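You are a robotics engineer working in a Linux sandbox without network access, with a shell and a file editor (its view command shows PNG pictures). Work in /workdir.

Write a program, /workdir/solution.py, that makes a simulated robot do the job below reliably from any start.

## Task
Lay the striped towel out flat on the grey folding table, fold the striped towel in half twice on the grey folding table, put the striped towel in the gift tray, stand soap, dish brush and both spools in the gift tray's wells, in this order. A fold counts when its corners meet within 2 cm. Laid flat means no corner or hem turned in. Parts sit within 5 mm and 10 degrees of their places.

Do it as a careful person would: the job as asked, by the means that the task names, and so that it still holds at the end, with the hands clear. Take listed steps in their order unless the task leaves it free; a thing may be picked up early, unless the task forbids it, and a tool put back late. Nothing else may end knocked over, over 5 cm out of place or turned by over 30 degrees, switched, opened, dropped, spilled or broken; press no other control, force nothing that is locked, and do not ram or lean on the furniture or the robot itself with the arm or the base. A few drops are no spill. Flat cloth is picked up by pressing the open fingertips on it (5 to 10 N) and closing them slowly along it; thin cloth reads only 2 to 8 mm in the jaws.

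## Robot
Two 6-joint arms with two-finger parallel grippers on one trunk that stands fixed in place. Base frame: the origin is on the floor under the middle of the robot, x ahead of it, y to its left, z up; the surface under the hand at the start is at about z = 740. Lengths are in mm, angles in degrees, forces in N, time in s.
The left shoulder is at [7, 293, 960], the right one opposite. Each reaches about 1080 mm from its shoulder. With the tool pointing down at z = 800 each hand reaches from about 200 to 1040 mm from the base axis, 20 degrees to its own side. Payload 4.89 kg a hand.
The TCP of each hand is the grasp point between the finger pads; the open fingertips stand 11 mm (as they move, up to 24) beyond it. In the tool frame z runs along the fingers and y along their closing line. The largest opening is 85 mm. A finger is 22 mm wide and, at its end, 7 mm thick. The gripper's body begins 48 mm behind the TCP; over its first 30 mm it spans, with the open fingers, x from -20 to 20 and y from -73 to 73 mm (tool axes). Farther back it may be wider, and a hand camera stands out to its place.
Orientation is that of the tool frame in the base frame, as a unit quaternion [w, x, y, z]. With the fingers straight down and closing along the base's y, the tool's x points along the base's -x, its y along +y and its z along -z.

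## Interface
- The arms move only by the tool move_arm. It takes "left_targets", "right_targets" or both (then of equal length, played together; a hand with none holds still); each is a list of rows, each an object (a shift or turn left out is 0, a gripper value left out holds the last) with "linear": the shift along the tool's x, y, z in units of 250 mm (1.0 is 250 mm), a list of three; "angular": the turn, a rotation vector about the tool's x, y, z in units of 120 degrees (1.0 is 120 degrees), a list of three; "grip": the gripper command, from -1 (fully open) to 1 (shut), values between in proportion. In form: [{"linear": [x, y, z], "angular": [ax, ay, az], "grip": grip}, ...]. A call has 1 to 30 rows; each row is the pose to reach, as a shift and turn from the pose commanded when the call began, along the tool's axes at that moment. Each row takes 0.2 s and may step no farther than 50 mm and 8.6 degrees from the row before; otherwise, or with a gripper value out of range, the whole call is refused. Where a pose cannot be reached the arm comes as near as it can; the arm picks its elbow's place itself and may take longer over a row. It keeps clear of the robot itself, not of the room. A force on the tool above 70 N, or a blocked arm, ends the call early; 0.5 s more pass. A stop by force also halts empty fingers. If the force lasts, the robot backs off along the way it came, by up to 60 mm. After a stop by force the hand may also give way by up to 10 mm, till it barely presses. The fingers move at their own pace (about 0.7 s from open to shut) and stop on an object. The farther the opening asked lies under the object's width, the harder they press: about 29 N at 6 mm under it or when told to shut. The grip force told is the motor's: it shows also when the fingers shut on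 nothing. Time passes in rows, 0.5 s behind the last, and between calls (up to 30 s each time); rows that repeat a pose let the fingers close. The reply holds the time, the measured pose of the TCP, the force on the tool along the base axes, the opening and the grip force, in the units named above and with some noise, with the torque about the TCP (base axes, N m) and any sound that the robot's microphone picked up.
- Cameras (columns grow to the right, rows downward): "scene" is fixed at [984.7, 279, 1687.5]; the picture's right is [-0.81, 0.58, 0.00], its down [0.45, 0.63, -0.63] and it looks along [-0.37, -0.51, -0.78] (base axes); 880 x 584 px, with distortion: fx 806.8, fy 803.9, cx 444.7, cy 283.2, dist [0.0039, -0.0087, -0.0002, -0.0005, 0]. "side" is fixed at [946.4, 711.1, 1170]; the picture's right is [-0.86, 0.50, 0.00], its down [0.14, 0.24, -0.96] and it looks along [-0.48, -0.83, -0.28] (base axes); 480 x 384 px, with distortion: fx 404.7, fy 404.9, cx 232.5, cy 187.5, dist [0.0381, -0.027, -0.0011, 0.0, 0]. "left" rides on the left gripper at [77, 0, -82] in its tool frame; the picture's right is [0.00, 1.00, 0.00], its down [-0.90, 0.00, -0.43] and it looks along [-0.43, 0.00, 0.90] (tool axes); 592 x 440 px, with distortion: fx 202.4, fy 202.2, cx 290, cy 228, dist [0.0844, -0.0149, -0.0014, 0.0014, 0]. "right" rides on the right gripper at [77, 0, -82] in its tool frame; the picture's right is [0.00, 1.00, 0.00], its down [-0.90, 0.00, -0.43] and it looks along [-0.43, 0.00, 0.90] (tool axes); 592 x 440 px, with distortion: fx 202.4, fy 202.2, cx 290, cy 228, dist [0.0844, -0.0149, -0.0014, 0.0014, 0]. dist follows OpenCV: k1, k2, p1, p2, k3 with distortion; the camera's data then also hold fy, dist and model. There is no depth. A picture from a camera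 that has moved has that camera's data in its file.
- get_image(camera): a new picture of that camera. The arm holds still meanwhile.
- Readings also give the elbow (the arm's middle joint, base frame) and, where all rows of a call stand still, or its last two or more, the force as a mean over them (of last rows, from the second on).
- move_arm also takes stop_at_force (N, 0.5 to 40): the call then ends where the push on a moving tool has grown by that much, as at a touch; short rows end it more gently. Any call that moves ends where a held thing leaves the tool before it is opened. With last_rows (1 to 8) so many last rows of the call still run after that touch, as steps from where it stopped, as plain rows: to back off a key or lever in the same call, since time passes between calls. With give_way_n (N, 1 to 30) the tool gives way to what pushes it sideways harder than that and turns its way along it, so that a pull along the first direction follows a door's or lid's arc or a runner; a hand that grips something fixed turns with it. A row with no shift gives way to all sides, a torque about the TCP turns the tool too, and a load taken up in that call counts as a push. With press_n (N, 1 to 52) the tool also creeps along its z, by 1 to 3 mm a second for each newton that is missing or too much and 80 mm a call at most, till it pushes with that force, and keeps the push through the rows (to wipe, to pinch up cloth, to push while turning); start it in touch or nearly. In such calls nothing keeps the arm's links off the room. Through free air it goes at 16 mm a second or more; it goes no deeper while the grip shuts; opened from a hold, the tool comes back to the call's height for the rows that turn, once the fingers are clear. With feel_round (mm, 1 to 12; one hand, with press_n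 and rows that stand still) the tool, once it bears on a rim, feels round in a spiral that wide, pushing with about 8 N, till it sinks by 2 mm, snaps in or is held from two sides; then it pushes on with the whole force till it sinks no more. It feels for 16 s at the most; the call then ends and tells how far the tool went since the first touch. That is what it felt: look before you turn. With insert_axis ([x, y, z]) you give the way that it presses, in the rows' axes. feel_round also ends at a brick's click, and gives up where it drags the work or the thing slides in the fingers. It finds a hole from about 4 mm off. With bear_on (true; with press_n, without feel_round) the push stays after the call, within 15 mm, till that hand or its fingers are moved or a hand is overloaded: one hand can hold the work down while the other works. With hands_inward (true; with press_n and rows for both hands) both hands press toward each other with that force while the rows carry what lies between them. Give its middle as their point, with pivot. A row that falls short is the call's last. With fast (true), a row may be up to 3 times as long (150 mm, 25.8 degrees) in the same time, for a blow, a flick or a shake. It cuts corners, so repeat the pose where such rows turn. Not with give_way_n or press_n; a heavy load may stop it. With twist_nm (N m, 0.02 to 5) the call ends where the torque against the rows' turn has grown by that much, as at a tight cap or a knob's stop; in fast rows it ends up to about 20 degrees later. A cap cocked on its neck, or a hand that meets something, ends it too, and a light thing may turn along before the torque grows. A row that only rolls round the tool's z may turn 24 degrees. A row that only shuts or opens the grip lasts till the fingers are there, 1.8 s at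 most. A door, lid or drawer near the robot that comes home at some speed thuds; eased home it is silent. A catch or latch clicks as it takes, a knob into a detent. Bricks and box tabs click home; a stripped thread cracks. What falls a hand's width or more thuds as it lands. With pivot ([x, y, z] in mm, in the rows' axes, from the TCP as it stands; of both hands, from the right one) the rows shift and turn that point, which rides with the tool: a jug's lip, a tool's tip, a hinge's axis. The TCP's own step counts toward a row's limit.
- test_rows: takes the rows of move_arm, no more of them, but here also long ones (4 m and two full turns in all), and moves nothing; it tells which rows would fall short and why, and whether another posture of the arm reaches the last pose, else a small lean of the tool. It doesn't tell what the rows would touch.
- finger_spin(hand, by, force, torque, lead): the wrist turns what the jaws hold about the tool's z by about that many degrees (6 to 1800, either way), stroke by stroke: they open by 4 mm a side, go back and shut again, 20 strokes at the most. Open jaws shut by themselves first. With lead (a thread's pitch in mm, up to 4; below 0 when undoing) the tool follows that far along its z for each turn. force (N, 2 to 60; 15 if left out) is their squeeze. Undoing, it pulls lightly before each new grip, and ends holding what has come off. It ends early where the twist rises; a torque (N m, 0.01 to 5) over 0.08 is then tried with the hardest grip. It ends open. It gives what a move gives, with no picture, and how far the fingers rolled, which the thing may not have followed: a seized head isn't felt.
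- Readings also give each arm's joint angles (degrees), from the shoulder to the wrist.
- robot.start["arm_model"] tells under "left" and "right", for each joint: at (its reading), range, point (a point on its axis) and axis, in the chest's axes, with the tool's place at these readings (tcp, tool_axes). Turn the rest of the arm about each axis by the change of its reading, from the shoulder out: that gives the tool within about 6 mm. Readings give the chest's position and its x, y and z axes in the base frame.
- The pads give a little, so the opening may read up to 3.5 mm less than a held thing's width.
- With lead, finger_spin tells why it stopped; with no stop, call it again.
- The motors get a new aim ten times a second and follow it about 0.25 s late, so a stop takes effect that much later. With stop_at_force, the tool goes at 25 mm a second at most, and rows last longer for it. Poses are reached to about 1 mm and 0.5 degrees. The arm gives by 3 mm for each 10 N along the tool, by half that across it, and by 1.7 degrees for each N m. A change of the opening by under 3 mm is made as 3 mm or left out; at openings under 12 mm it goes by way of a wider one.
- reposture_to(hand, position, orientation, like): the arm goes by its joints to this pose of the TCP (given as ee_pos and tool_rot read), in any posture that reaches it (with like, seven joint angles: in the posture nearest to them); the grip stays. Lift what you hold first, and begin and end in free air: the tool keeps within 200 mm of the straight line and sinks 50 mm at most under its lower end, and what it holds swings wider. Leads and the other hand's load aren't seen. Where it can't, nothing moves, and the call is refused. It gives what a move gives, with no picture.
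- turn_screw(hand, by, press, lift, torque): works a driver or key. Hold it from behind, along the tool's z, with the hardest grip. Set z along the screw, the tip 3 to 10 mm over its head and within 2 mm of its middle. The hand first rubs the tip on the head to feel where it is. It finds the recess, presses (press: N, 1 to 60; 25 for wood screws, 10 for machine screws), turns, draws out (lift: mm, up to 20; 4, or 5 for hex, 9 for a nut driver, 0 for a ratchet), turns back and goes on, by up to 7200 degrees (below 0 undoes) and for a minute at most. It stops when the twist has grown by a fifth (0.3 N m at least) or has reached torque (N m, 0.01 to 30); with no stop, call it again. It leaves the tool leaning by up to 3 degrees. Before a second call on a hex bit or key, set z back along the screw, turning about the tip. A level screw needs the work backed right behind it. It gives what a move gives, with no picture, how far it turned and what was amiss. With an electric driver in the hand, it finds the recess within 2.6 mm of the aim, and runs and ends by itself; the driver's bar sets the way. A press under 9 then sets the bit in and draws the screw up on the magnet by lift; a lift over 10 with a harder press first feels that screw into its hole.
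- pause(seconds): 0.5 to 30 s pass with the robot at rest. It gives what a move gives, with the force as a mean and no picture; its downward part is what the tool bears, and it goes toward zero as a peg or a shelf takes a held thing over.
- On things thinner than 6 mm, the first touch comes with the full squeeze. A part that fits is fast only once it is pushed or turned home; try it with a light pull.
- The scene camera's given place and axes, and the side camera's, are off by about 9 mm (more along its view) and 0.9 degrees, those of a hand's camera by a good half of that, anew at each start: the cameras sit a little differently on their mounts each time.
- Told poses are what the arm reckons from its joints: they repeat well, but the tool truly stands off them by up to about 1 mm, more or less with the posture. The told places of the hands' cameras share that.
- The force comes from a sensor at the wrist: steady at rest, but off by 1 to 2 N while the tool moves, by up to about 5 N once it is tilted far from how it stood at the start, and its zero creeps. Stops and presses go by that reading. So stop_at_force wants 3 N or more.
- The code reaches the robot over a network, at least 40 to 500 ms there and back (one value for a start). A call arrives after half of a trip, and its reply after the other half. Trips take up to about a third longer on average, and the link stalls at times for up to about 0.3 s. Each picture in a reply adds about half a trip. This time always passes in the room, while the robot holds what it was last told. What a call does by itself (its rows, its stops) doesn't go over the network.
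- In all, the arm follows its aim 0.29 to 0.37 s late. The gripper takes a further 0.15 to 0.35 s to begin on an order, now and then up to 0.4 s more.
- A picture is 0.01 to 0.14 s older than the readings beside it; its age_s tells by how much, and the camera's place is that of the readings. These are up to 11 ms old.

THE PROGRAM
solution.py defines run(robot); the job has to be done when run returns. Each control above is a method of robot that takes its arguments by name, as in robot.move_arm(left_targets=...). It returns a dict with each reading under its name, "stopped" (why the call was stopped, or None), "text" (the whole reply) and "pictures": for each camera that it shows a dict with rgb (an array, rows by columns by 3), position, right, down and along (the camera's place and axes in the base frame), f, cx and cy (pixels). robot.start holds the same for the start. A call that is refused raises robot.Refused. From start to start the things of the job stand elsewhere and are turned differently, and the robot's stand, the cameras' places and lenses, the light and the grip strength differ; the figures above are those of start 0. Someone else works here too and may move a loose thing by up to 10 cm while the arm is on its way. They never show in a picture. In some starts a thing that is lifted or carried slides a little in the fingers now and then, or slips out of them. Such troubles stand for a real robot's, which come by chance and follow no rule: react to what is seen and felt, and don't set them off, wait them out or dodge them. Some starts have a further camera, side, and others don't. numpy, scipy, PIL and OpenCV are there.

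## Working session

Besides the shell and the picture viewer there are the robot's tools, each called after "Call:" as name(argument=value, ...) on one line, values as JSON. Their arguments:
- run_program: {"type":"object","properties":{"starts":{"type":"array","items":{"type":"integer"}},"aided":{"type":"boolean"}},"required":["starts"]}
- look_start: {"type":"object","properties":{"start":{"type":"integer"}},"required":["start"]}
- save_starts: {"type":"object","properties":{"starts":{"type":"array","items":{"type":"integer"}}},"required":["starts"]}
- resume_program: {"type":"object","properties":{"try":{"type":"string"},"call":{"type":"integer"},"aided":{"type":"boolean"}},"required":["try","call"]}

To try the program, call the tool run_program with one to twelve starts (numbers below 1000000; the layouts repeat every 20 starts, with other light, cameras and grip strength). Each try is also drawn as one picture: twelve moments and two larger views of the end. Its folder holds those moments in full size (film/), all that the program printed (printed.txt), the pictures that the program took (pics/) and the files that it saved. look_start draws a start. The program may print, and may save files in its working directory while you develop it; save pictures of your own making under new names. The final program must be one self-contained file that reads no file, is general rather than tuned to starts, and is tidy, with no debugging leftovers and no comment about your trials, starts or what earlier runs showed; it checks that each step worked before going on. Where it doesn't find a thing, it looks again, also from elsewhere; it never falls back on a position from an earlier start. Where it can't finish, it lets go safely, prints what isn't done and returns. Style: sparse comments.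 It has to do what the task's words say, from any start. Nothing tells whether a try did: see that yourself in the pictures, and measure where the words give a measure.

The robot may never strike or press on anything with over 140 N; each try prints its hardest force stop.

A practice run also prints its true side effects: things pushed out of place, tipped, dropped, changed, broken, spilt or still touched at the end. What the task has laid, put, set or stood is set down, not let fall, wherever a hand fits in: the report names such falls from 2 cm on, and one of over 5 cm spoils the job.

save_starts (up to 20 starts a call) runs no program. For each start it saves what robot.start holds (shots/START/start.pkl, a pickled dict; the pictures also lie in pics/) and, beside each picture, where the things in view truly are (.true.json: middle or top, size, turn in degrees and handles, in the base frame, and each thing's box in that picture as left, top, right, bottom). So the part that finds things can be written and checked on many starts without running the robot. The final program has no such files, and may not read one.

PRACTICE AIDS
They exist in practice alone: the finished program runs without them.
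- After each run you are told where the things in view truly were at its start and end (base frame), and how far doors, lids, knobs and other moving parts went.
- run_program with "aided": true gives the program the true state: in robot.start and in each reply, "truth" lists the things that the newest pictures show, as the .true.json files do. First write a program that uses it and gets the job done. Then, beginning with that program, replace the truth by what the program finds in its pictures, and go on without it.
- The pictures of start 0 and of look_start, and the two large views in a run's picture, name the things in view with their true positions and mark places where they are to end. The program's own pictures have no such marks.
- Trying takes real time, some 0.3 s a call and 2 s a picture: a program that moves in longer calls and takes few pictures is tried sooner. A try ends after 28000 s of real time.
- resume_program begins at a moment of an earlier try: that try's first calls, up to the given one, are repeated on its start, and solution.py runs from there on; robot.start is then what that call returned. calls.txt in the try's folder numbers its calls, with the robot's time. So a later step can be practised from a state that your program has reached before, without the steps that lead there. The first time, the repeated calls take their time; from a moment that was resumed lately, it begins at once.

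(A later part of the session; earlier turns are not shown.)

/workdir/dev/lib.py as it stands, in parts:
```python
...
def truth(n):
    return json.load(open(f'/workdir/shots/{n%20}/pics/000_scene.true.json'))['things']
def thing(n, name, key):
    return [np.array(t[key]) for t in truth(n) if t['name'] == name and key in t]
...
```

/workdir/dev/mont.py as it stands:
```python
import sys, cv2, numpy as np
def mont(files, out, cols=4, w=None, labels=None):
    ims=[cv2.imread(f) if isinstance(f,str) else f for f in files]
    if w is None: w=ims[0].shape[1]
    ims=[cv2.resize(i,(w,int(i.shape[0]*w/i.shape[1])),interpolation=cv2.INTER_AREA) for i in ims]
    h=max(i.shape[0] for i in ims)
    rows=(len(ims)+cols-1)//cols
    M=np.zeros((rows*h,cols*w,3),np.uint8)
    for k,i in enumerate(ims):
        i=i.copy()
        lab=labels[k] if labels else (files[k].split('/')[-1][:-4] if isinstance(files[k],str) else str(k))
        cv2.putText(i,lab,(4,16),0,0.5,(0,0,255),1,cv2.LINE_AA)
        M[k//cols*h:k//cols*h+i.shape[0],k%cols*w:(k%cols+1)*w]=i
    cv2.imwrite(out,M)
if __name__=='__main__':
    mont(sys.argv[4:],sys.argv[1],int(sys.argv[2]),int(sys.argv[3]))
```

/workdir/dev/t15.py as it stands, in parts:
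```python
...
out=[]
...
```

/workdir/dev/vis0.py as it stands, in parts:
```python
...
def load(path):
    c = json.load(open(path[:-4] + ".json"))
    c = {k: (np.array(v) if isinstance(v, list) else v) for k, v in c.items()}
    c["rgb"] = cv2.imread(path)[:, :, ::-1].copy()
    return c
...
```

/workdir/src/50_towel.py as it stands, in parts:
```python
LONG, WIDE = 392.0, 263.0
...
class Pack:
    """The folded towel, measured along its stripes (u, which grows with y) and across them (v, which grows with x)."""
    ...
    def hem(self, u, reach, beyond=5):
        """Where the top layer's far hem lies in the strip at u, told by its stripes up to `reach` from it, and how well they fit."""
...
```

```bash
cd /workdir; cat src/60_job.py
```

```text
class Job:
    def __init__(self, robot):
        self.rig = Rig(robot)

    def survey_room(self):
        """Finds the tray, calibrates both hand cameras on it, and finds the wall and the table's near edge."""
        rig = self.rig
        views = [View(rig.state["pictures"][h], h, rig.mounts) for h in HANDS if h in rig.state.get("pictures", {})]
        sights = [Tray.sight(v) for v in views]
        for hand, x, y in (("right", 520, -300), ("left", 560, 0), ("right", 700, -300), ("left", 560, 300)):
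            if max((s[1] for s in sights), default=0) > 0.65:
                break
            rig.travel(**{hand: pose((x, y, 1060), opening=85)})
            views.append(rig.look(hand))
            sights.append(Tray.sight(views[-1]))
        self.tray, fit = max(sights, key=lambda s: s[1])
        if fit < 0.5:
            raise Trouble("the gift tray was not found")
        for attempt in range(3):
            middle = self.tray.world(vec(35, 0, Tray.PLATE))
            plans = [("right", 300, 0, (0, 0)), ("right", 230, 0, (-20, 10)), ("right", 250, 80, (0, 20)), ("right", 230, 140, (-15, 5)),
                     ("left", 300, 0, (0, 25)), ("left", 270, 80, (-10, 35)), ("left", 250, -70, (-15, 20))]
            for hand, distance, yaw, lean in plans:
                views.append(rig.look_at(middle, [(hand, distance + k, yaw, np.add(lean, (-k / 5, k / 3))) for k in (0, 25, 50)]))
            rig.travel(left=pose(at_height(middle[:2] + (60, 370), 1020), opening=85), right=pose(at_height(middle[:2] - (60, 0), 1060), opening=85))
            views = [v for v in views if v] + [rig.look(h) for h in HANDS]
            tray, fit = self.tray.refine(views, rig.mounts)
            if fit > 0.7:
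                self.tray = tray
                break
            self.tray, views = Tray.sight(views[-1])[0], []
            rig.mounts.update({h: np.zeros(6) for h in HANDS})
        else:
            raise Trouble("the cameras could not be checked against the tray")
        x, y = self.tray.place[:2]
        rig.wall = y - 128 - self.step_in(views, (x + 50, y - 140), -Y, 450, 150, 1)
        self.edge = x - 127 - self.step_in(views, (x - 135, y + 150), -X, 250, 250, -1)
        rig.back = self.edge + 690
        self.middle = vec(np.clip(560, self.edge + 200, self.edge + 330), y + 126 + LONG / 2 + 65)

    @staticmethod
    def step_in(views, origin, way, far, wide, sign):
        """How far from the origin, along the way, a straight line crosses at which the table turns brighter (sign 1) or darker."""
        points = at_height(origin, TABLE) + np.arange(0, far, 2)[:, None, None] * way + np.arange(-wide, wide, 4)[:, None] * np.cross(way, Z)
        rises = []
        for view in views:
            values, seen = view.sample(view.log.mean(2), points)
            rises.append(np.where(seen[6:] & seen[:-6], sign * (values[6:] - values[:-6]), np.nan))
        rises = np.ma.masked_invalid(np.hstack(rises))
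        return 2 * np.argmax(np.ma.median(rises, axis=1).filled(0) * (rises.count(1) > 40)) + 6

    def off_table(self, points):
        return (points[..., 0] < self.edge - 10) | (points[..., 1] < self.tray.place[1] - 110)

    def see_towel(self, near=None, hands=HANDS):
        """Looks with the given hands, and again from elsewhere until all of the towel shows."""
        rig, views = self.rig, []
        centre, cloth = self.middle if near is None else near, None
        for shift in ((0, 0), (0, 0), (-130, 0), (130, 0), (0, 200), (0, -200)):
            for k in (1, 0.9, 0.8, 0.6, 0.4):
                x, y = k * (centre + shift) + (1 - k) * vec(500, 0)
                goals = {h: pose((x + 35, y + SIDE[h] * 120 * (len(hands) - 1), 1010), opening=85) for h in hands}
                if rig.clearance(goals, skip=1) > 10:
                    rig.travel(**goals)
                    views += [rig.look(h) for h in hands]
                    break
            cloth = Cloth(views, self.middle, vec(380, 460), self.off_table)
            if cloth.whole or (len(hands) == 1 and cloth.area > 4000):
                break
            if cloth.area > 1000:
                centre = (cloth.points.min(0) + cloth.points.max(0)) / 2
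        if cloth.area < 4000:
            raise Trouble("the striped towel was not found")
        cloth.views = views
        return cloth

    def pinch(self, grasps, force=8, thick=False, to=0):
        """Presses the open fingertips on the cloth and closes them; grasps map hands to (pose, slide while closing)."""
        rig = self.rig
        rig.must({h: pose(at_height(p, TABLE + tip_reach(p[6]) + (16 if thick else 7)), p[3], opening=p[6]) for h, (p, _) in grasps.items()}, pace=30)
        rig.move({h: moved(rig.aim[h]) for h in grasps}, hold=7 if thick else 3, press_n=force)
        rig.move(*({h: moved(rig.aim[h], at_height(np.multiply(t, slide), (tip_reach(w) - tip_reach(p[6])) / 2), w)
                    for h, (p, slide) in grasps.items() for w in [p[6] + t * (to - p[6])]} for t in (0.25, 0.5, 0.75, 1, 1)), press_n=force)
        return all(rig.width(h) > 0.8 for h in grasps)

    def stroke(self, places, shifts, force=5):
        """Presses the shut fingertips on the cloth at two places and slides them by the shifts."""
        rig, options = self.rig, []
        for order, turned in product(((0, 1), (1, 0)), product((0, 60, -60), repeat=2)):
            start = {h: pose(at_height(places[i], TABLE + tip_reach(0) + 7), yaw, opening=0) for h, i, yaw in zip(HANDS, order, turned)}
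            end = {h: moved(start[h], at_height(shifts[i], 0)) for h, i in zip(HANDS, order)}
            options.append((min(rig.clearance(start, end, skip=1, enough=0), 25) - sum(map(abs, turned)) / 30, order, start))
            if options[-1][0] > 20:
                break
        room, order, start = max(options, key=lambda o: o[0])
        if room < 0 or min(self.tray.distance(np.add(places, shifts))) < 20:
            return False
        rig.travel(TABLE + 70, **{h: moved(p, 30 * Z, 0) for h, p in start.items()})
        rig.must(start, pace=30)
        rig.move({h: moved(rig.aim[h]) for h in HANDS}, hold=3, press_n=force)
        rig.move({h: moved(rig.aim[h], at_height(shifts[i], 0)) for h, i in zip(HANDS, order)}, pace=8, hold=1, press_n=force)
        rig.move({h: moved(rig.aim[h], 45 * Z) for h in HANDS}, pace=25)
        return True

    def let_go(self, hands=HANDS):
        rig = self.rig
        rig.grip(**{h: max(50, rig.aim[h][6]) for h in hands})
        rig.move({h: moved(rig.aim[h], Z * max(0, TABLE + 130 - rig.aim[h][2])) for h in hands})

    def grasp_poses(self, xy, yaws, opening):
        if self.tray.distance(xy) < opening / 2 + 22 or xy[0] < self.edge + 25:
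            return []
        return [pose(at_height(xy, TABLE + 40), yaw, opening=opening) for yaw in sorted(yaws, key=abs) if abs(yaw) < 215]

    def hang_out(self, cloth, corners, skip):
        """Hangs the towel from a corner or tip and draws it out, so that the corner across from it trails."""
        rig = self.rig
        places = [(c.at(30, 15), c.along, True) for c in corners if c.score > 0.86] + [(*cloth.spot(t, 44), False) for t in cloth.tips()]
        x, start = np.clip(520, self.edge + 135, None), max(self.tray.place[1] + 165, -90)
        top = pose((x, start, 1250))
        options = []
        for xy, way, corner in places:
            for grasp in self.grasp_poses(xy, bearing(way) + vec(-270, -90, 90, 270), 44) if xy is not None else ():
                if rig.clearance({"left": grasp, "right": rig.HOME["right"]}, {"left": top}, skip=1, enough=5) > 5:
                    options.append((grasp, corner))
                    break
        if not options:
            raise Trouble("no part of the towel can be reached")
        grasp, corner = options[skip % len(options)]
        rig.travel(left=moved(grasp, 60 * Z, 44), right=rig.HOME["right"])
        # At a corner, light and narrow pinches come first: they tend to take the top layer alone.
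        for force, opening in [(5, 32), (3, 26), (3, 38), (6, 22)] * corner + [(9, 44)]:
            held = self.pinch({"left": (moved(grasp, opening=opening), (0, 0))}, force, thick=True)
            self.note("corner pinch %d %.1f" % (force, rig.width("left")))
            if held and (rig.width("left") < 3.1 or force == 9):
                break
            rig.move(*({"left": moved(rig.aim["left"], opening=w)} for w in (opening / 2, opening, opening)), press_n=force)
            rig.move({"left": moved(grasp, 10 * Z)})
        else:
            return False
        rise = moved(rig.aim["left"], 140 * Z)
        if rig.move({"left": rise}, {"left": top}, pace=40, hold=4):
            return False
        path = [{"left": pose((x, start + ahead, z))} for ahead, z in ((15, 1215), (150, 1150), (530, TABLE + 105))]
        return not rig.move(*path, pace=36) and rig.width("left") > 0.8

    def take_trailing_tip(self):
        rig = self.rig
        held = rig.at("left")[:2]
        cloth, beyond = self.see_towel(held - (0, 350), ["right"]), held + (0, 150)
        tip = cloth.points[np.linalg.norm(cloth.points - beyond, axis=1).argmax()]
        corners = [c for c in cloth.corners() if c.score > 0.84 and length(c.xy - beyond) > length(tip - beyond) - 40]
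        self.note("trailing", cloth, corners)
        xy, way = cloth.spot(corners[0].xy if corners else tip, 44, unit(held - tip))
        for grasp in self.grasp_poses(xy, [wrap(bearing(way) - 90)], 44) if xy is not None else ():
            if rig.clearance({"right": moved(grasp, 90 * Z, 44)}, {"right": grasp}, enough=5) > 5:
                rig.must({"right": moved(grasp, 90 * Z, 44)})
                return self.pinch({"right": (grasp, 22 * way)}, thick=True)

    def take_pair(self, cloth, ends):
        """Pinches a hem at both ends; gives the side, along x, on which the towel will hang from the hands."""
        rig, options = self.rig, []
        places = [(c.at(37, 10), c.along) if c.score else cloth.spot(c.at(25, 8), 40, c.along) for c in ends]
        if any(xy is None for xy, _ in places):
            return 0
        for order in ((0, 1), (1, 0)):
            choices = []
            for h, i in zip(HANDS, order):
                xy, way = places[i]
                yaw = wrap(bearing(way) + 90 * SIDE[h])
                choices.append(self.grasp_poses(xy, [yaw, yaw - 360 * np.sign(yaw)], 40))
            for pair in product(*choices):
                grasps = dict(zip(HANDS, pair))
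                span = length(pair[0][:2] - pair[1][:2]) - 45
                room = rig.clearance(grasps, {h: moved(p, 100 * Z) for h, p in grasps.items()}, self.holding(span, self.middle, 1040), skip=1, enough=5)
                if room > 5:
                    options.append((abs(pair[0][3]) + abs(pair[1][3]) - 3 * min(room, 30), order, grasps))
        if not options:
            return 0
        _, order, grasps = min(options, key=lambda o: o[0])
        rig.travel(**{h: moved(p, 60 * Z, 40) for h, p in grasps.items()})
        if not self.pinch({h: (grasps[h], 20 * places[i][1]) for h, i in zip(HANDS, order)}, thick=not ends[1].score):
            return 0
        yaw = grasps[HANDS[order.index(0)]][3]
        return np.sign(ends[0].inward @ heading(yaw))

    @staticmethod
    def holding(span, xy, z, lean=0):
        return {h: pose((xy[0], xy[1] + SIDE[h] * span / 2, z), 0, (lean, 0)) for h in HANDS}

    def stretch_and_lay(self, side, across=False, over=False):
        """Draws the towel taut between the hands and drags it down so that it trails to the given side; gives the span."""
        rig = self.rig
        span = length(rig.at("left")[:2] - rig.at("right")[:2]) - 5
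        x, y = self.middle + (0, 30 * across)
        if rig.move({h: moved(rig.aim[h], Z * max(0, TABLE + 125 - rig.aim[h][2])) for h in HANDS}, self.holding(span, (x, y), 1045), pace=36):
            return 0
        if "force" not in str(rig.move(self.holding(480, (x, y), 1045), pace=5, stop_at_force=3.5)) or min(map(rig.width, HANDS)) < 0.8:
            return 0
        span = rig.at("left")[1] - rig.at("right")[1] - 4
        self.note("span %.0f" % span)
        end = x - side * (WIDE / 2 - 20)
        for run, lean in ((390, 0), (390, -12), (390, -24), (340, -24), (280, -24)):
            path = [self.holding(span, (max(end + side * run * k, 270), y), z, lean * k)
                    for k, z in ((1, 1015), (0.62, 955), (0.08, TABLE + 72), (0, TABLE + 62))]
            if rig.clearance(*path, enough=0) > 0:
                break
        if rig.move(path[0], pace=30, hold=2) or rig.move(*path[1:], pace=30):
            return 0
        if over:
            rig.move(self.holding(span - 20, (end - side * 25, y), TABLE + 40), pace=12)
            return span
        # The last bit goes back and inward, which sweeps the hanging corners out from under the hem.
        if rig.move(self.holding(span - 50, (end + side * 12, y), TABLE + 29), pace=12):
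            return 0
        rig.move({h: moved(rig.aim[h]) for h in HANDS}, hold=4, press_n=6)
        spread = ((0, 8, 12), (0, 16, 24), (0, 24, 36), (0, 30, 46), (8, 37, 46), (15, 44, 46), (22, 50, 46), (27, 53, 46))
        rig.move(*({h: moved(rig.aim[h], vec(-side * back, SIDE[h] * out, tip_reach(w) - tip_reach(0)), w) for h in HANDS}
                   for back, out, w in spread), press_n=6)
        return span

    def flatten(self):
        rig, hung, stalls, best, last = self.rig, 0, 0, 0, None
        for attempt in range(24):
            cloth, under = self.see_towel(), False
            ring = cloth.sheet()
            self.note("flatten %d %.2f" % (attempt, cloth.area / LONG / WIDE), cloth, cloth.corners())
            if ring is not None:
                ring, under = self.smooth(ring)
                if ring is not None:
                    return ring
                cloth = self.see_towel()
            corners = cloth.corners()
            stalls, best = (0, cloth.area) if cloth.area > 1.04 * best else (stalls + 1, best)
            good = [c for c in corners if c.score > 0.85]
            pairs = [(a.score + b.score + length(a.xy - b.xy) / LONG, (a, b))
                     for a, b in combinations(good, 2) if a.hem == b.hem and 190 < length(a.xy - b.xy) < LONG + 20]
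            for corner in good:
                end, run = cloth.hem_end(corner)
                if run > 290:
                    pairs.append((corner.score + 0.7 + run / LONG, (corner, end)))
            side = 0
            for _, ends in sorted(pairs, key=lambda p: 0.1 * (p[1][0].hem == last) - p[0]) if stalls < 2 + 2 * (best > 0.9 * LONG * WIDE) else ():
                side = self.take_pair(cloth, ends)
                if side or rig.aim["left"][6] == 0:
                    self.note("pair %s %s side %d under %d" % (ends[0].xy, ends[1].xy, side, under))
                    last = ends[0].hem
                    break
            if side:
                self.stretch_and_lay(-side if under else side, over=under)
            elif rig.aim["left"][6] > 0:
                if self.hang_out(cloth, corners, hung // 2) and self.take_trailing_tip():
                    self.stretch_and_lay(1, across=True)
                hung, stalls, best, last = hung + 1, 0, 0, None
            self.put_down()
        raise Trouble("the towel could not be laid flat")

    def close_ups(self, places, level=TABLE + 2):
        """The cloth round each of the places as seen from close above; None where no hand gets there."""
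        rig, found = self.rig, [None] * len(places)
        for pair in np.argsort([p[0] for p in places]).reshape(-1, 2):
            hands = dict(zip(HANDS, sorted(pair, key=lambda i: -places[i][1])))
            goals = {h: rig.view_pose(h, at_height(places[i], level), 165) for h, i in hands.items()}
            if rig.clearance(goals, skip=1) > 15:
                rig.travel(TABLE + 60, **goals)
                views = {i: rig.look(h) for h, i in hands.items()}
            else:
                views = {i: rig.look_at(at_height(places[i], level), [(k, 165, 0, (lean, 0)) for lean in (0, -20, 20) for k in (h, HANDS[h == "left"])])
                         for h, i in hands.items()}
            for i, view in views.items():
                found[i] = view and Cloth([view], places[i], 100, step=1, level=level)
        return found

    def smooth(self, sheet):
        """Strokes the open towel flat and square; gives its corners or None, and whether a corner is caught under it."""
        full, tries = np.linalg.norm(sheet[:, None] - sheet, axis=2), np.zeros(4)
        ring = sheet
        for attempt in range(12):
            cloths = self.close_ups(ring)
            seen = [cloth and next((c for c in cloth.corners() if c.score > 0.8 and length(c.xy - p) < 45 and c.inward @ (sheet.mean(0) - p) > 60), None)
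                    for cloth, p in zip(cloths, sheet)]
            whole = [i for i, c in enumerate(seen) if c and c.whole]
            if None in cloths or not whole:
                break
            sheet = sheet + np.median([seen[i].xy - sheet[i] for i in whole], axis=0)
            ring = np.array([c.xy if i in whole else p for i, (c, p) in enumerate(zip(seen, sheet))])
            short = full - np.linalg.norm(ring[:, None] - ring, axis=2)
            self.note("smooth %s whole %s" % (short[np.triu_indices(4, 1)].round(), whole))
            inner = ring + 12 * np.array([unit(sheet.mean(0) - p) for p in ring])
            if len(whole) < 4:
                i = min(set(range(4)) - set(whole), key=lambda i: tries[i])
                if tries[i] == 2 or not len(cloths[i].points):
                    return None, True
                tries[i] += 1
                cut = min(cloths[i].points - ring[i], key=length)
                way = unit(cut + (inner[i] - ring[i]) / 2)
                pin = max(set(range(4)) - {i}, key=lambda k: unit(ring[k] - ring[i]) @ way)
                flap = (2 * length(cut) + 8) * way
                self.note("flap %d %s" % (i, flap))
                done = self.stroke([ring[i] + flap, 3 * inner[pin] - 2 * ring[pin]], [-flap - 4 * way, 3 * way])
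            elif short.max() > 2.5 + 0.5 * attempt:
                pair = np.unravel_index(short.argmax(), short.shape)
                apart = (short.max() / 2 + 6) * unit(ring[pair[0]] - ring[pair[1]])
                done = self.stroke(inner[list(pair)], [apart, -apart])
            else:
                pack = Pack(self.see_towel())
                widths = [np.ptp(pack.extent(1, u)) - WIDE for u in np.linspace(pack.low[0] + 25, pack.high[0] - 25, 9)]
                lengths = [np.ptp(pack.extent(0, v, 32)) - LONG for v in np.linspace(pack.low[1] + 45, pack.high[1] - 45, 4)]
                self.note("edges %s %s" % (np.round(widths), np.round(lengths)))
                return ring if min(widths + lengths) > -10 else None, False
            if not done:
                break
        return None, False

    def see_pack(self, level, near=None):
        if near is None:
            points = self.see_towel().points
            near = (points.min(0) + points.max(0)) / 2
        view = self.rig.look_at(at_height(near, level), [(h, 290, 0, (lean, 0)) for lean in (0, -20) for h in HANDS[::-1]])
        cloth = view and Cloth([view], near, 220, self.off_table, 1, level)
        return Pack(cloth) if cloth and cloth.area > 4000 else None

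    @staticmethod
    def lay_path(hold, end, toward, hang, drag, lean, floor=TABLE):
        """Poses that lift a towel which hangs by `hang`, drag it down along `toward` and end at `end`."""
        middle, across = np.mean([p[:2] for p in hold.values()], axis=0), vec(-toward[1], toward[0])
        spin = wrap(4 * (bearing(toward) - next(iter(hold.values()))[3])) / 4
        path = [{h: pose(at_height(p, floor + hang + 60), p[3]) for h, p in hold.items()}]
        for back, height, tilt in ((hang + drag + 35, hang + 55, 0), (hang + drag - 55, hang + 10, 0.2), (30, 52, 0.9), (0, 35, 1)):
            path.append({h: pose(at_height(end - back * toward + (turn(Z, spin)[:2, :2] @ (p[:2] - middle) @ across) * across, floor + height),
                                 p[3] + spin, tilt * lean * toward) for h, p in hold.items()})
        return path

    def fold(self, places, line, toward, centre, half, opening, force):
        """Pinches the middle line, lifts the towel so that its halves hang together, and lays it over."""
        rig, options, hang = self.rig, [], half - opening / 2 + 5
        for hands, shift, *turns in product(permutations(HANDS, len(places)), (0, 40), *[(0, -180, 180)] * len(places)):
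            hold = {h: pose(at_height(p, TABLE + 40), wrap(2 * bearing(line)) / 2 + t, opening=opening) for h, p, t in zip(hands, places, turns)}
            path = self.lay_path(hold, centre + (half / 2 - 7 - shift) * toward, toward, hang, 55, 40)
            path.append({h: moved(p, -45 * axes_of(p)[:, 2]) for h, p in path[-1].items()})
            room = rig.clearance({**rig.HOME, **hold}, *path, skip=1, enough=3)
            options.append((min(room, 30) - (shift + sum(abs(p[3]) for p in hold.values())) / 20 if room > 3 else -np.inf, hold, path))
        room, hold, path = max(options, key=lambda o: o[0])
        if room == -np.inf:
            return False
        rig.travel(**{**rig.HOME, **{h: moved(p, 50 * Z, opening) for h, p in hold.items()}})
        if not self.pinch({h: (p, (0, 0)) for h, p in hold.items()}, force, thick=half < 150):
            return False
        self.note("pinched")
        if rig.move(*path[:2], pace=25, hold=3) or min(map(rig.width, hold)) < 0.8:
            return False
        self.note("hanging")
        if rig.move(*path[2:-1], pace=22):
            return False
        self.note("laid")
        rig.grip(**{h: 24 for h in hold})
        rig.move(path[-1], pace=15)
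        return True

    def stow(self, pack, hem, grip=63):
        """Takes the packet by its last crease, with one finger of each hand on it and one beside it, and lays it in the bay."""
        rig, opening, inward = self.rig, grip + 10, pack.across
        bay, toward = self.tray.world(at_height(Tray.BAY[0], 0))[:2], -self.tray.turn[:2, 0]
        hold = {h: pose(at_height(pack.at(u, hem - 124 + grip - opening / 2), TABLE + 40), bearing(inward) - 90 * SIDE[h], opening=opening)
                for h, u in (("left", pack.high[0] - 22), ("right", pack.low[0] + 24))}
        rig.travel(**{h: moved(p, 50 * Z, opening) for h, p in hold.items()})
        if not self.pinch({h: (p, opening / 2 * inward) for h, p in hold.items()}, thick=True):
            return False
        self.note("stow pinched")
        path = self.lay_path({h: moved(rig.aim[h]) for h in HANDS}, bay + (72 - grip) * toward, toward, 139 - grip, 50, 0, Tray.FLOOR)
        up = [{h: moved(p, rise * Z) for h, p in path[i].items()} for i, rise in ((0, 30), (1, 30), (1, 14), (2, 10))]
        if rig.move(up[0], pace=25, hold=3) or rig.move(*up[1:3], pace=30, hold=3) or rig.move(up[3], *path[3:], pace=22):
            return False
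        rig.move({h: moved(rig.aim[h]) for h in HANDS}, hold=5, press_n=6)
        rig.move(*({h: moved(rig.aim[h], at_height(w / 2 * toward, tip_reach(w) - tip_reach(0)), w) for h in HANDS}
                   for w in np.linspace(16, grip + 4, 4)), press_n=6)
        rig.move({h: moved(rig.aim[h], 90 * Z) for h in HANDS})
        return True

    def put_down(self):
        """Lowers whatever cloth the hands still hold, opens them and lifts them clear."""
        rig = self.rig
        holding = [h for h in HANDS if rig.aim[h][6] == 0 and rig.width(h) > 0.8 and rig.aim[h][2] > TABLE + 60]
        if holding:
            rig.move({h: moved(rig.aim[h], (TABLE + 60 - rig.aim[h][2]) * Z) for h in holding}, pace=35)
        self.let_go()

    def note(self, *a):
        pass
```

```bash
cd /workdir; cat dev/debug.py dev/e9.py dev/e12.py dev/t15.py dev/lib.py dev/notes.py
```

```text
# ---- dev only
import time, os, pickle, json
np.set_printoptions(suppress=True, precision=1, linewidth=200)
_logf = open("log.txt", "a", buffering=1)
def log(*a): print(*a, file=_logf)
def say(*a): print(*a); log(*a)
_move = Rig.move
def _logged(s, *legs, **kw):
    t = time.time(); r = _move(s, *legs, **kw)
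    hs = [h for h in HANDS if any(h in l for l in legs)]
    log("  [%.1f|%.1fs]" % (s.state["clock"], time.time() - t), kw, r, *["%s p%s y%.0f l%s f%s w%.1f" % (h[0], s.at(h), s.aim[h][3], s.aim[h][4:6].round(), s.force(h), s.width(h)) for h in hs])
    if r == "fell short": log("SHORT", s.state["text"][:100], s.state["text"].split("chest axes")[1][60:500])
    return r
Rig.move = _logged
_look = Rig.look
VIEWS = []
def _looked(s, hand):
    v = _look(s, hand); VIEWS.append(v)
    v.index = len(VIEWS) - 1
    log("  look", hand, v.index, "w%.0f" % s.width(hand))
    with open("view%03d.pkl" % v.index, "wb") as f:
        p = dict(v.picture); p["rgb"] = cv2.imencode(".png", np.ascontiguousarray(p["rgb"]), [cv2.IMWRITE_PNG_COMPRESSION, 1])[1]
        pickle.dump((p, hand, {h: m.copy() for h, m in s.mounts.items()}, s.width(hand), s.state.get("truth"), s.state["clock"]), f)
    return v
Rig.look = _looked
def true(rig, name, key):
    t = rig.state.get("truth") or []
    return [np.array(o[key]) for o in t if o["name"] == name and key in o]
def tw(rig, tag="", loud=False):
    if not true(rig, "striped towel", "own_corners"): return None
    C = true(rig, "striped towel", "own_corners")[0]
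    d = np.linalg.norm(C[:, None] - C, axis=2)
    (say if loud else log)("TOWEL", tag, C.astype(int).tolist(), "open", true(rig, "striped towel", "lies_open")[0].item(), "top", true(rig, "striped towel", "top_z")[0], "sides", d[[0, 1, 2, 3], [1, 2, 3, 0]].round(), "diag", d[[0, 1], [2, 3]].round())
    return C
def layout():
    return int(os.getcwd().split("start")[-1]) % 20
def known(name, key):
    return [np.array(t[key]) for t in json.load(open(f"/workdir/shots/{layout()}/pics/000_scene.true.json"))["things"] if t["name"] == name and key in t]
def variant(n):
    k = 0
    while True:
        try:
            os.close(os.open("/workdir/dev/var/%d" % k, os.O_CREAT | os.O_EXCL)); say("VARIANT", k % n); return k % n
        except FileExistsError: k += 1
def bgr(im): return np.ascontiguousarray(im[:, :, ::-1])
def px(g, xy): return tuple(np.round(g.cell(xy))[::-1].astype(int).tolist())
NOTES = [0]
def _note(s, tag, cloth=None, corners=None):
    C = tw(s.rig, "%.0fs " % s.rig.state["clock"] + tag)
    if C is None: log("NOTE", s.rig.state["clock"], tag)
    if cloth is not None:
        log("   corners", [(c.xy.round().tolist(), c.hem, round(c.score, 2)) for c in (corners or [])[:6]])
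        im = drawcloth(cloth.views, cloth, C, corners, 0.8)
        g = cloth.grid; m = (cloth.points.min(0) + cloth.points.max(0)) / 2
        i, j = np.clip(g.cell(m).astype(int) - (130, 180), 0, np.maximum(np.array(g.shape) - (260, 360), 0))
        im = im[i:i + 260, j:j + 360].copy(); cv2.putText(im, tag, (4, 250), 0, 0.5, (0, 0, 0), 1, cv2.LINE_AA)
        cv2.imwrite("note%03d.png" % NOTES[0], im); NOTES[0] += 1
Job.note = _note
def drawcloth(v,c,C=None,corners=None,minscore=0.6):
    g=c.grid; vs=v if isinstance(v,list) else [v]
    im=np.zeros((*g.shape,3),np.uint8); best=np.zeros(g.shape); P=g.points(742)
    for v in vs:
        t,s=v.sample(v.rgb,P); near=s/np.linalg.norm(P-v.pose()[0],axis=2); im[near>best]=t[near>best]; best=np.maximum(best,near)
    im=bgr(im)
    cs,_=cv2.findContours(np.uint8(c.mask),cv2.RETR_LIST,cv2.CHAIN_APPROX_NONE); cv2.drawContours(im,cs,-1,(0,255,0),1)
    if C is not None:
        for k,p in enumerate(C): cv2.circle(im,px(g,p),4,(0,0,255),1); cv2.putText(im,str(k),tuple(np.add(px(g,p),(5,-3)).tolist()),0,0.35,(0,0,255))
    for k in corners or []:
        if k.score>minscore:
            col=(255,0,255) if k.hem else (0,140,255)
            cv2.line(im,px(g,k.xy),px(g,k.at(34,0)),col,2); cv2.line(im,px(g,k.xy),px(g,k.at(0,54)),col,1)
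            cv2.putText(im,'%.0f'%(k.score*100),px(g,k.at(-22,-22)),0,0.45,(0,0,0),1,cv2.LINE_AA)
    return im
def mism(rig, tag):
    C = tw(rig, tag)
    if C is not None: say("%.0f" % rig.state["clock"], tag, "01", (C[0] - C[1])[:2], "32", (C[3] - C[2])[:2], "03", (C[0] - C[3])[:2], "12", (C[1] - C[2])[:2], "top", true(rig, "striped towel", "top_z")[0])
    return C
def resumed(robot, run):
    job = Job(robot); rig = job.rig
    place, mounts, rig.wall, job.edge, job.middle, _ = pickle.load(open(f"/workdir/runs/{run}_start{os.getcwd().split('start')[-1]}/job.pkl", "rb"))
    job.tray = Tray(*place); rig.back = job.edge + 690; rig.mounts.update(mounts)
    return job, rig
def quad(rig, tag):
    C = tw(rig, tag); say(tag, (C - np.r_[C[:, :2].mean(0), C[:, 2].min()]).round().astype(int).tolist().__repr__().replace(" ", ""), "max %.0f" % np.linalg.norm(C[:, None] - C, axis=2).max(), "top %.0f" % true(rig, "striped towel", "top_z")[0], "w", *[round(rig.width(h), 1) for h in HANDS])
    return C
def moved_all(leg, by): return {h: moved(p, by) for h, p in leg.items()}
def packlog(job, pack, tag, reach):
    C = tw(job.rig, tag); U = np.c_[C[:, :2] @ pack.along - pack.high[0], C[:, :2] @ pack.across - pack.high[1], C[:, 2] - 740]
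    say(tag, "size", pack.high - pack.low, "ang %.0f" % bearing(pack.along), "true", U.round().astype(int).tolist().__repr__().replace(" ", ""),
        "hem", *["%.1f/%.2f" % (pack.hem(u, reach)[0] - pack.high[1], pack.hem(u, reach)[1]) for u in (pack.high[0] - 22, pack.low[0] + 25)], "max %.0f" % np.linalg.norm(C[:, None] - C, axis=2).max())
def run(robot):
    job = Job(robot); rig = job.rig
    job.survey_room()
    with open("job.pkl", "wb") as f: pickle.dump((job.tray.place, rig.mounts, rig.wall, job.edge, job.middle, rig.aim), f)
    try:
        ring = job.flatten(); C = tw(rig, "FLAT"); say("FLAT %.0f" % rig.state["clock"])
        a, b = ring[:2].mean(0), ring[2:].mean(0); d = unit(b - a)
        ok = job.fold([a + 15 * d, b - 15 * d], d, vec(0, -1), job.middle, LONG / 2, 38, 8)
        job.put_down()
        pack = job.see_pack(TABLE + 5); packlog(job, pack, "F1", 255)
        if not ok or abs(pack.high[0] - pack.low[0] - 195) > 25: return
        job.close_ups([pack.at(pack.high[0], v) for v in (pack.low[1], pack.high[1])], TABLE + 4)
        places = [pack.at(u, pack.hem(u, 255)[0] - 124.6) for u in (pack.high[0] - 22, pack.high[0] - 170)]
        ok = job.fold(places, pack.along, vec(-1, 0), vec(max(job.middle[0], 600), job.middle[1]), WIDE / 2 + 7, 66, 12)
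        job.put_down()
        pack = job.see_pack(TABLE + 10); packlog(job, pack, "F2", 112)
        if not ok: return
        job.close_ups([pack.at(u, v) for u in (pack.low[0], pack.high[0]) for v in (pack.high[1] - 128, pack.high[1])], TABLE + 7)
        ok = job.stow(pack, pack.hem((pack.high[0] + pack.low[0]) / 2, 112)[0]); job.put_down()
        bay = job.tray.world(vec(*Tray.BAY[0], 0))[:2]
        pack = job.see_pack(TABLE + 15, bay); packlog(job, pack, "TRAY", 112)
        job.close_ups([pack.at(u, pack.high[1]) for u in (pack.low[0], pack.high[0])], TABLE + 12)
    except Trouble as e: say(e)
def run(robot):
    job, rig = resumed(robot, "031")
    rig.move({"left": moved(rig.aim["left"])})
    st = job.stretch_and_lay; n = [0]
    def counted(*a, **k):
        n[0] += 1
        if n[0] > 2: raise Trouble("enough")
        return st(*a, **k)
    job.stretch_and_lay = counted
    try: job.flatten(); tw(rig, "FLAT %.0f" % rig.state["clock"], True)
    except Trouble as e: say(e)
exec(open('/workdir/dev/lib.py').read())
import re
out=[]
for d in sorted(glob.glob('/workdir/runs/019_start*'))+sorted(glob.glob('/workdir/runs/031_start[478]')):
    L=open(d+'/log.txt').read().split('\n'); run=os.path.basename(d); n=0
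    for i,l in enumerate(L):
        m=re.search(r'flatten (\d+) ([\d.]+)',l)
        if m and float(m.group(2))>0.75 and n<4:
            n+=1
            idx=[int(k.group(1)) for q in L[i-2:i] for k in [re.match(r'  look \w+ (\d+)',q)] if k]
            V=[runview(run,j) for j in idx]; C=np.array(eval(re.search(r'\[\[.*\]\]',l).group(0)))[:,:2]
            c=Cloth(V,C.mean(0),vec(300,330),lambda p:(p[...,1]<thing(int(run.split('start')[1]),'gift tray','centre')[0][1]+100)|(p[...,0]<thing(int(run.split('start')[1]),'grey folding table','top')[0][0]-360)); r=c.sheet()
            out.append('%s:%s %s'%(run[9:],m.group(2),None if r is None else np.linalg.norm(r[:,None]-C,axis=2).min(1).round().astype(int)))
print(re.sub(' +',' ',' | '.join(out)))
import json, glob, sys, time, os, pickle
for _f in sorted(glob.glob('/workdir/src/*.py')): exec(compile(open(_f).read(), _f, 'exec'))
np.set_printoptions(suppress=True, precision=1, linewidth=200)
sys.path.insert(0, '/workdir/dev')
from mont import mont
def loadpic(path):
    c = json.load(open(path[:-4] + ".json"))
    c["rgb"] = cv2.imread(path)[:, :, ::-1].copy()
    return c
def loadview(path, mounts, opening=85.0):
    return View(loadpic(path), 'left' if 'left' in os.path.basename(path) else 'right', mounts, opening)
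import functools
@functools.cache
def truth(n):
    return json.load(open(f'/workdir/shots/{n%20}/pics/000_scene.true.json'))['things']
def thing(n, name, key):
    return [np.array(t[key]) for t in truth(n) if t['name'] == name and key in t]
def runview(run, i, mounts=None):
    p, hand, m, w, tr, clock = pickle.load(open(f'/workdir/runs/{run}/view{i:03d}.pkl', 'rb'))
    p['rgb'] = cv2.imdecode(p['rgb'], 1)
    v = View(p, hand, m if mounts is None else mounts, w); v.truth = tr; v.clock = clock; v.index = i
    return v
def runviews(run, mounts=None):
    return [runview(run, i, mounts) for i in range(len(glob.glob(f'/workdir/runs/{run}/view*.pkl')))]
def bgr(im): return np.ascontiguousarray(im[:, :, ::-1])
def px(g, xy): return tuple(np.round(g.cell(xy))[::-1].astype(int).tolist())
def drawcloth(v,c,C=None,corners=None,minscore=0.6):
    g=c.grid; vs=v if isinstance(v,list) else [v]
    im=np.zeros((*g.shape,3),np.uint8); best=np.zeros(g.shape); P=g.points(742)
    for v in vs:
        t,s=v.sample(v.rgb,P); near=s/np.linalg.norm(P-v.pose()[0],axis=2); im[near>best]=t[near>best]; best=np.maximum(best,near)
    im=bgr(im)
    cs,_=cv2.findContours(np.uint8(c.mask),cv2.RETR_LIST,cv2.CHAIN_APPROX_NONE); cv2.drawContours(im,cs,-1,(0,255,0),1)
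    if C is not None:
        for k,p in enumerate(C): cv2.circle(im,px(g,p),4,(0,0,255),1); cv2.putText(im,str(k),tuple(np.add(px(g,p),(5,-3)).tolist()),0,0.35,(0,0,255))
    for k in corners or []:
        if k.score>minscore:
            col=(255,0,255) if k.hem else (0,140,255)
            cv2.line(im,px(g,k.xy),px(g,k.at(34,0)),col,2); cv2.line(im,px(g,k.xy),px(g,k.at(0,54)),col,1)
            cv2.putText(im,'%.0f'%(k.score*100),px(g,k.at(-22,-22)),0,0.45,(0,0,0),1,cv2.LINE_AA)
    return im
import sys,glob; sys.path.insert(0,'/workdir/dev')
from mont import mont
fs=[]; cols=int(sys.argv[1]); w=int(sys.argv[2])
for r in sys.argv[3:]:
    sel=slice(None)
    if ':' in r: r,a,b=r.split(':'); sel=slice(int(a or 0),int(b) if b else None)
    fs+=sorted(glob.glob(f'/workdir/runs/{r}/note*.png'))[sel]
mont(fs,'/workdir/view/a.png',cols,w,[f.split('/')[-2][9:]+':'+f[-7:-4] for f in fs])
```

```bash
cd /workdir; python3 - <<'EOF'
s=open('dev/t15.py').read()
s=s.replace("out.append(","pk=Pack(c); u=(pk.low[0]+pk.high[0])/2; hf=np.array([pk.hem(u+k,WIDE-8,55) for k in (-90,0,90)]); r is None and print(run,m.group(2),'len %.0f'%(pk.high[0]-pk.low[0]),'w %.0f'%(pk.high[1]-pk.low[1]),pk.along.round(2).tolist(),(hf[:,0]-pk.high[1]).round(),hf[:,1].round(2).tolist(), np.linalg.norm(C-np.roll(C,1,0),axis=1).round())\n            out.append(")
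open('dev/t15b.py','w').write(s)
EOF
time python3 dev/t15b.py
```

```text
019_start1 0.95 len 387 w 260 [-0.03, 1.0] [ 4. -2.  1.] [0.5, 0.49, 0.86] [257. 384. 258. 379.]
019_start1 0.96 len 384 w 258 [-0.05, 1.0] [5. 2. 3.] [0.61, 0.7, 0.8] [257. 390. 254. 386.]
019_start12 0.98 len 386 w 263 [-0.04, 1.0] [ 0. -0.  0.] [0.69, 0.68, 0.85] [255. 382. 255. 385.]
019_start12 1.00 len 388 w 116 [0.0, 1.0] [22. 22. 22.] [0.39, 0.4, 0.4] [255. 394. 261. 383.]
019_start13 0.82 len 381 w 258 [-0.23, 0.97] [4. 3. 4.] [0.36, 0.49, 0.79] [142. 387. 257. 381.]
019_start13 0.92 len 386 w 257 [-0.01, 1.0] [6. 6. 6.] [0.76, 0.59, 0.6] [231. 387. 234. 389.]
019_start16 0.97 len 386 w 263 [-0.0, 1.0] [-2. -2. -0.] [0.53, 0.68, 0.87] [258. 389. 257. 380.]
019_start19 0.96 len 386 w 262 [0.07, 1.0] [-2. -2. -0.] [0.89, 0.59, 0.64] [229. 390. 261. 374.]
019_start2 0.99 len 388 w 265 [-0.0, 1.0] [-1. -3. -0.] [0.93, 0.81, 0.61] [260. 383. 253. 393.]
019_start3 0.95 len 386 w 259 [-0.0, 1.0] [1. 0. 3.] [0.71, 0.55, 0.56] [247. 375. 252. 390.]
019_start7 0.88 len 379 w 253 [-0.19, 0.98] [ -6. -14.  -0.] [0.49, 0.38, 0.71] [258. 389. 252. 317.]
019_start7 0.88 len 376 w 256 [0.02, 1.0] [  4. -16.   8.] [0.51, 0.54, 0.42] [256. 384. 179. 321.]
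019_start9 0.97 len 385 w 265 [0.03, 1.0] [-2. -3.  0.] [0.83, 0.61, 0.48] [218. 392. 263. 378.]
031_start7 0.98 len 393 w 262 [-0.02, 1.0] [-2. -3. -2.] [0.53, 0.75, 0.89] [253. 392. 251. 369.]
031_start8 0.76 len 305 w 280 [-0.01, 1.0] [-2. -1. -2.] [0.88, 0.63, 0.75] [263. 302. 192. 261.]
031_start8 0.77 len 306 w 277 [-0.04, 1.0] [-0. -2. -1.] [0.84, 0.69, 0.91] [259. 302. 196. 274.]
031_start8 0.97 len 385 w 262 [-0.04, 1.0] [ 0. -2. -1.] [0.6, 0.69, 0.92] [256. 370. 254. 388.]
0:0.98 [22 4 9 4] | 1:0.95 None | 1:0.97 [3 9 6 3] | 1:0.96 None | 1:0.95 [ 5 9 18 7] | 12:0.98 None | 12:1.00 None | 13:0.82 None | 13:0.93 [13 21 21 0] | 13:0.92 None | 13:0.93 [13 8 25 4] | 16:0.97 None | 16:1.00 [3 9 4 4] | 18:0.88 [21 46 49 14] | 18:0.98 [ 2 19 6 3] | 18:1.01 [6 5 3 2] | 19:0.96 None | 19:0.95 [ 9 4 17 5] | 19:0.98 [ 4 4 14 5] | 2:0.99 None | 2:1.01 [4 3 3 6] | 3:0.95 None | 3:0.98 [ 5 11 9 4] | 3:0.98 [23 8 4 6] | 3:1.01 [4 9 3 5] | 5:0.99 [4 3 6 6] | 7:0.88 None | 7:0.98 [ 1 5 34 0] | 7:0.95 [ 6 21 13 4] | 7:0.88 None | 9:0.97 None | 9:1.00 [4 6 3 4] | 4:0.99 [ 6 64 2 15] | 4:1.01 [ 5 56 3 4] | 4:1.01 [ 5 52 3 5] | 4:1.01 [ 4 51 3 4] | 7:0.97 [ 4 34 14 1] | 7:0.99 [ 4 22 7 7] | 7:1.01 [ 4 12 3 1] | 7:0.98 None | 8:0.76 None | 8:0.77 None | 8:0.97 None
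real	0m13.216s
user	0m13.137s
sys	0m0.354s
```

```bash
cd /workdir; grep -v "^  look" runs/031_start10/log.txt | tail -8 | cut -c1-260; python3 - <<'EOF'
exec(open('/workdir/dev/lib.py').read())
for n in range(20):
    t=thing(n,'grey folding table','top')[0]; tr=thing(n,'gift tray','centre')[0]
    print(n,t[:2],tr[:2], [ (o['name'][:5],np.array(o.get('centre',o.get('top')))[:2]-tr[:2]) for o in truth(n) if any(k in o['name'] for k in ('soap','brush','spool','striped'))].__repr__().replace('array','').replace(' ','').replace("'",""))
print([o for o in truth(0) if any(k in o['name'] for k in ('soap','brush','spool','tray'))])
EOF
```

```text
  [13.7|1.6s] {} None l p[ 702.7 -174.2  953.2] y0 l[ 0. 25.] f[-0.2  0.8  0.5] w85.2
  [18.5|2.3s] {} None l p[ 649.9 -131.   888.1] y80 l[-10.  35.] f[-0.1  0.5 -0.2] w85.2 r p[ 400.1 -331.2 1018.8] y0 l[0. 0.] f[-0.6  0.2  0.2] w85.2
  [23.7|2.3s] {} None l p[ 640.3 -244.4  924.8] y-70 l[-15.  20.] f[0.  0.8 0. ] w85.2
  [26.7|1.4s] {} None l p[ 730.2  105.  1020.7] y0 l[0. 0.] f[ 0.1 -0.7  0.4] w85.2 r p[ 610.7 -265.8 1059.9] y0 l[0. 0.] f[-0.7 -0.3  0.6] w85.2
  [30.0|1.3s] {} None l p[ 675.8  246.  1008.6] y0 l[0. 0.] f[-0.1 -0.5  0.3] w85.2 r p[ 678.1    5.7 1009.6] y0 l[0. 0.] f[-0.4  0.2  0.6] w85.2
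TOWEL 30s flatten 0 0.24 [[588, 102, 741], [705, 79, 741], [634, -40, 750], [679, 105, 749]] open 0.24 top 813.0 sides [119. 139. 152.  91.] diag [150.  38.]
   corners [([630.0, -71.0], 0, np.float64(0.82)), ([637.0, -40.0], 0, np.float64(0.8)), ([598.0, 63.0], 0, np.float64(0.66)), ([710.0, -90.0], 0, np.float64(0.61)), ([722.0, -60.0], 0, np.float64(0.6)), ([682.0, -87.0], 0, np.float64(0.56))]
no part of the towel can be reached
0 [688.  53.] [ 542. -312.] [(strip,([16.,298.])),(round,([-12.,-188.])),(dish,([303.,-171.])),(yarn,([125.,-228.])),(yarn,([323.,-44.]))]
1 [738. 103.] [ 592. -262.] [(strip,([-9.,299.])),(round,([190.,-122.])),(dish,([105.,-227.])),(yarn,([-82.,-256.])),(yarn,([-24.,-217.]))]
2 [688.  53.] [ 542. -312.] [(strip,([-5.,327.])),(round,([207.,-256.])),(dish,([59.,-274.])),(yarn,([-15.,-188.])),(yarn,([352.,-11.]))]
3 [788. 103.] [ 642. -262.] [(strip,([23.,264.])),(round,([167.,-196.])),(dish,([-56.,-227.])),(yarn,([-135.,-221.])),(yarn,([86.,-225.]))]
4 [688. 103.] [ 542. -262.] [(strip,([-54.,283.])),(round,([219.,-167.])),(dish,([123.,-239.])),(yarn,([-152.,-212.])),(yarn,([-33.,-232.]))]
5 [738. 103.] [ 592. -262.] [(strip,([21.,315.])),(round,([230.,-173.])),(dish,([-9.,-179.])),(yarn,([-75.,-283.])),(yarn,([158.,-166.]))]
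6 [688. 103.] [ 542. -262.] [(strip,([-69.,339.])),(round,([143.,-262.])),(dish,([15.,-233.])),(yarn,([-117.,-254.])),(yarn,([-170.,-173.]))]
7 [638.  53.] [ 492. -312.] [(strip,([-45.,329.])),(round,([106.,-275.])),(dish,([4.,-252.])),(yarn,([-105.,-188.])),(yarn,([276.,-96.]))]
8 [738. 103.] [ 592. -262.] [(strip,([4.,365.])),(round,([108.,-199.])),(dish,([33.,-226.])),(yarn,([-55.,-245.])),(yarn,([-133.,-159.]))]
9 [738. 103.] [ 592. -262.] [(strip,([-13.,241.])),(round,([268.,-210.])),(dish,([182.,-210.])),(yarn,([29.,-195.])),(yarn,([-167.,-245.]))]
10 [788. 103.] [ 642. -262.] [(strip,([37.,285.])),(round,([79.,-193.])),(dish,([-8.,-189.])),(yarn,([-167.,-162.])),(yarn,([175.,-153.]))]
11 [688. 103.] [ 542. -262.] [(strip,([-24.,268.])),(round,([194.,-212.])),(dish,([-24.,-270.])),(yarn,([-159.,-194.])),(yarn,([-40.,-191.]))]
12 [738.  53.] [ 592. -312.] [(strip,([-91.,256.])),(round,([153.,-200.])),(dish,([-145.,-177.])),(yarn,([-67.,-238.])),(yarn,([267.,-229.]))]
13 [738.   3.] [ 592. -362.] [(strip,([19.,344.])),(round,([245.,-87.])),(dish,([303.,-171.])),(yarn,([137.,-223.])),(yarn,([10.,-235.]))]
14 [638. 103.] [ 492. -262.] [(strip,([29.,312.])),(round,([118.,-204.])),(dish,([207.,-8.])),(yarn,([32.,-204.])),(yarn,([-48.,-245.]))]
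15 [688. 103.] [ 542. -262.] [(strip,([-9.,304.])),(round,([-30.,-265.])),(dish,([270.,-10.])),(yarn,([64.,-175.])),(yarn,([236.,-127.]))]
16 [588. 103.] [ 442. -262.] [(strip,([-62.,359.])),(round,([283.,-226.])),(dish,([-98.,-184.])),(yarn,([237.,-148.])),(yarn,([73.,-217.]))]
17 [688. 103.] [ 542. -262.] [(strip,([-2.,375.])),(round,([261.,-212.])),(dish,([-144.,-171.])),(yarn,([-108.,-272.])),(yarn,([32.,-166.]))]
18 [738.  53.] [ 592. -312.] [(strip,([-29.,351.])),(round,([18.,-270.])),(dish,([-41.,-182.])),(yarn,([-171.,-78.])),(yarn,([170.,-219.]))]
19 [638.  53.] [ 492. -312.] [(strip,([-40.,349.])),(round,([228.,-10.])),(dish,([-61.,-273.])),(yarn,([4.,-161.])),(yarn,([89.,-182.]))]
[{'name': 'gift tray', 'top': [508.0, -312.0, 745.0], 'size': [234.0, 168.0], 'yaw': -90.0}, {'name': 'round soap', 'centre': [530.0, -500.0, 757.0], 'size': [53.0, 53.0, 34.0], 'yaw': -119.0, 'tilt': 0, 'foot_top_z': [740.0, 774.0], 'box': [375, 187, 409, 224]}, {'name': 'dish brush', 'centre': [845.0, -483.0, 771.0], 'size': [44.0, 44.0, 63.0], 'yaw': 74.0, 'tilt': 0, 'foot_top_z': [740.0, 803.0], 'box': [198, 279, 235, 325]}, {'name': 'yarn spool', 'centre': [667.0, -540.0, 765.0], 'size': [32.0, 32.0, 50.0], 'yaw': -45.0, 'tilt': 0, 'foot_top_z': [740.0, 790.0], 'box': [291, 206, 316, 243]}, {'name': 'yarn spool', 'centre': [865.0, -356.0, 765.0], 'size': [32.0, 32.0, 50.0], 'yaw': -21.0, 'tilt': 0, 'foot_top_z': [740.0, 790.0], 'box': [228, 350, 260, 390]}, {'name': 'gift tray', 'centre': [542.0, -312.0, 752.0], 'size': [250.0, 252.0, 24.0], 'yaw': -90.0, 'tilt': 0, 'foot_top_z': [740.0, 764.0], 'box': [339, 195, 566, 392]}]
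```

```bash
cd /workdir; cat dev/dry.py | head -40; head -12 runs/031_start10/log.txt | cut -c1-200; python3 -c "
import pickle;print(pickle.load(open('runs/031_start10/job.pkl','rb'))[:5])"
```

```text
import sys, os, time
for n in map(int, sys.argv[1:]):
    os.makedirs(f'/tmp/dry/start{n}', exist_ok=True); os.chdir(f'/tmp/dry/start{n}'); os.system('rm -f *')
    G = {}
    exec(compile(open('/workdir/solution.py').read(), 'solution.py', 'exec'), G); exec(open('/workdir/dev/fake.py').read(), G)
    t = time.time(); r = G['Fake'](n); G['run'](r); print('start', n, 'clock', round(r.s['clock']), 'cpu', round(time.time() - t, 1))
  [2.9|1.4s] {} None r p[ 704.2 -266.4  973.8] y0 l[0. 0.] f[-0.7  0.2  0.4] w85.2
  look right 0 w85
  [5.3|1.1s] {} None r p[ 661.5 -238.5  908.4] y0 l[-20.  10.] f[-0.4 -0.5 -0.7] w85.2
  look right 1 w85
  [8.7|1.5s] {} None r p[ 677.3 -172.2  900.3] y80 l[ 0. 20.] f[-1.6  0.4  0.3] w85.2
  look right 2 w85
  [11.5|1.4s] {} None r p[ 602.8 -225.8  888.4] y140 l[-15.   5.] f[-0.4 -0.2 -0.7] w85.2
  look right 3 w85
  [13.7|1.6s] {} None l p[ 702.7 -174.2  953.2] y0 l[ 0. 25.] f[-0.2  0.8  0.5] w85.2
  look left 4 w85
  [18.5|2.3s] {} None l p[ 649.9 -131.   888.1] y80 l[-10.  35.] f[-0.1  0.5 -0.2] w85.2 r p[ 400.1 -331.2 1018.8] y0 l[0. 0.] f[-0.6  0.2  0.2] w85.2
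  look left 5 w85
(array([ 6.42285523e+02, -2.61363639e+02, -1.13788858e-01]), {'left': array([ 2.13633914,  3.91430865, -0.29091786, -0.28373626,  0.38019405,
       -0.03084338]), 'right': array([-5.21481922, -2.80018572,  6.50906414, -0.54305458, -0.38588492,
       -0.05854107])}, np.float64(-589.3636391553878), np.float64(441.2855226315595), array([641.28552263, 125.63636084]))
```

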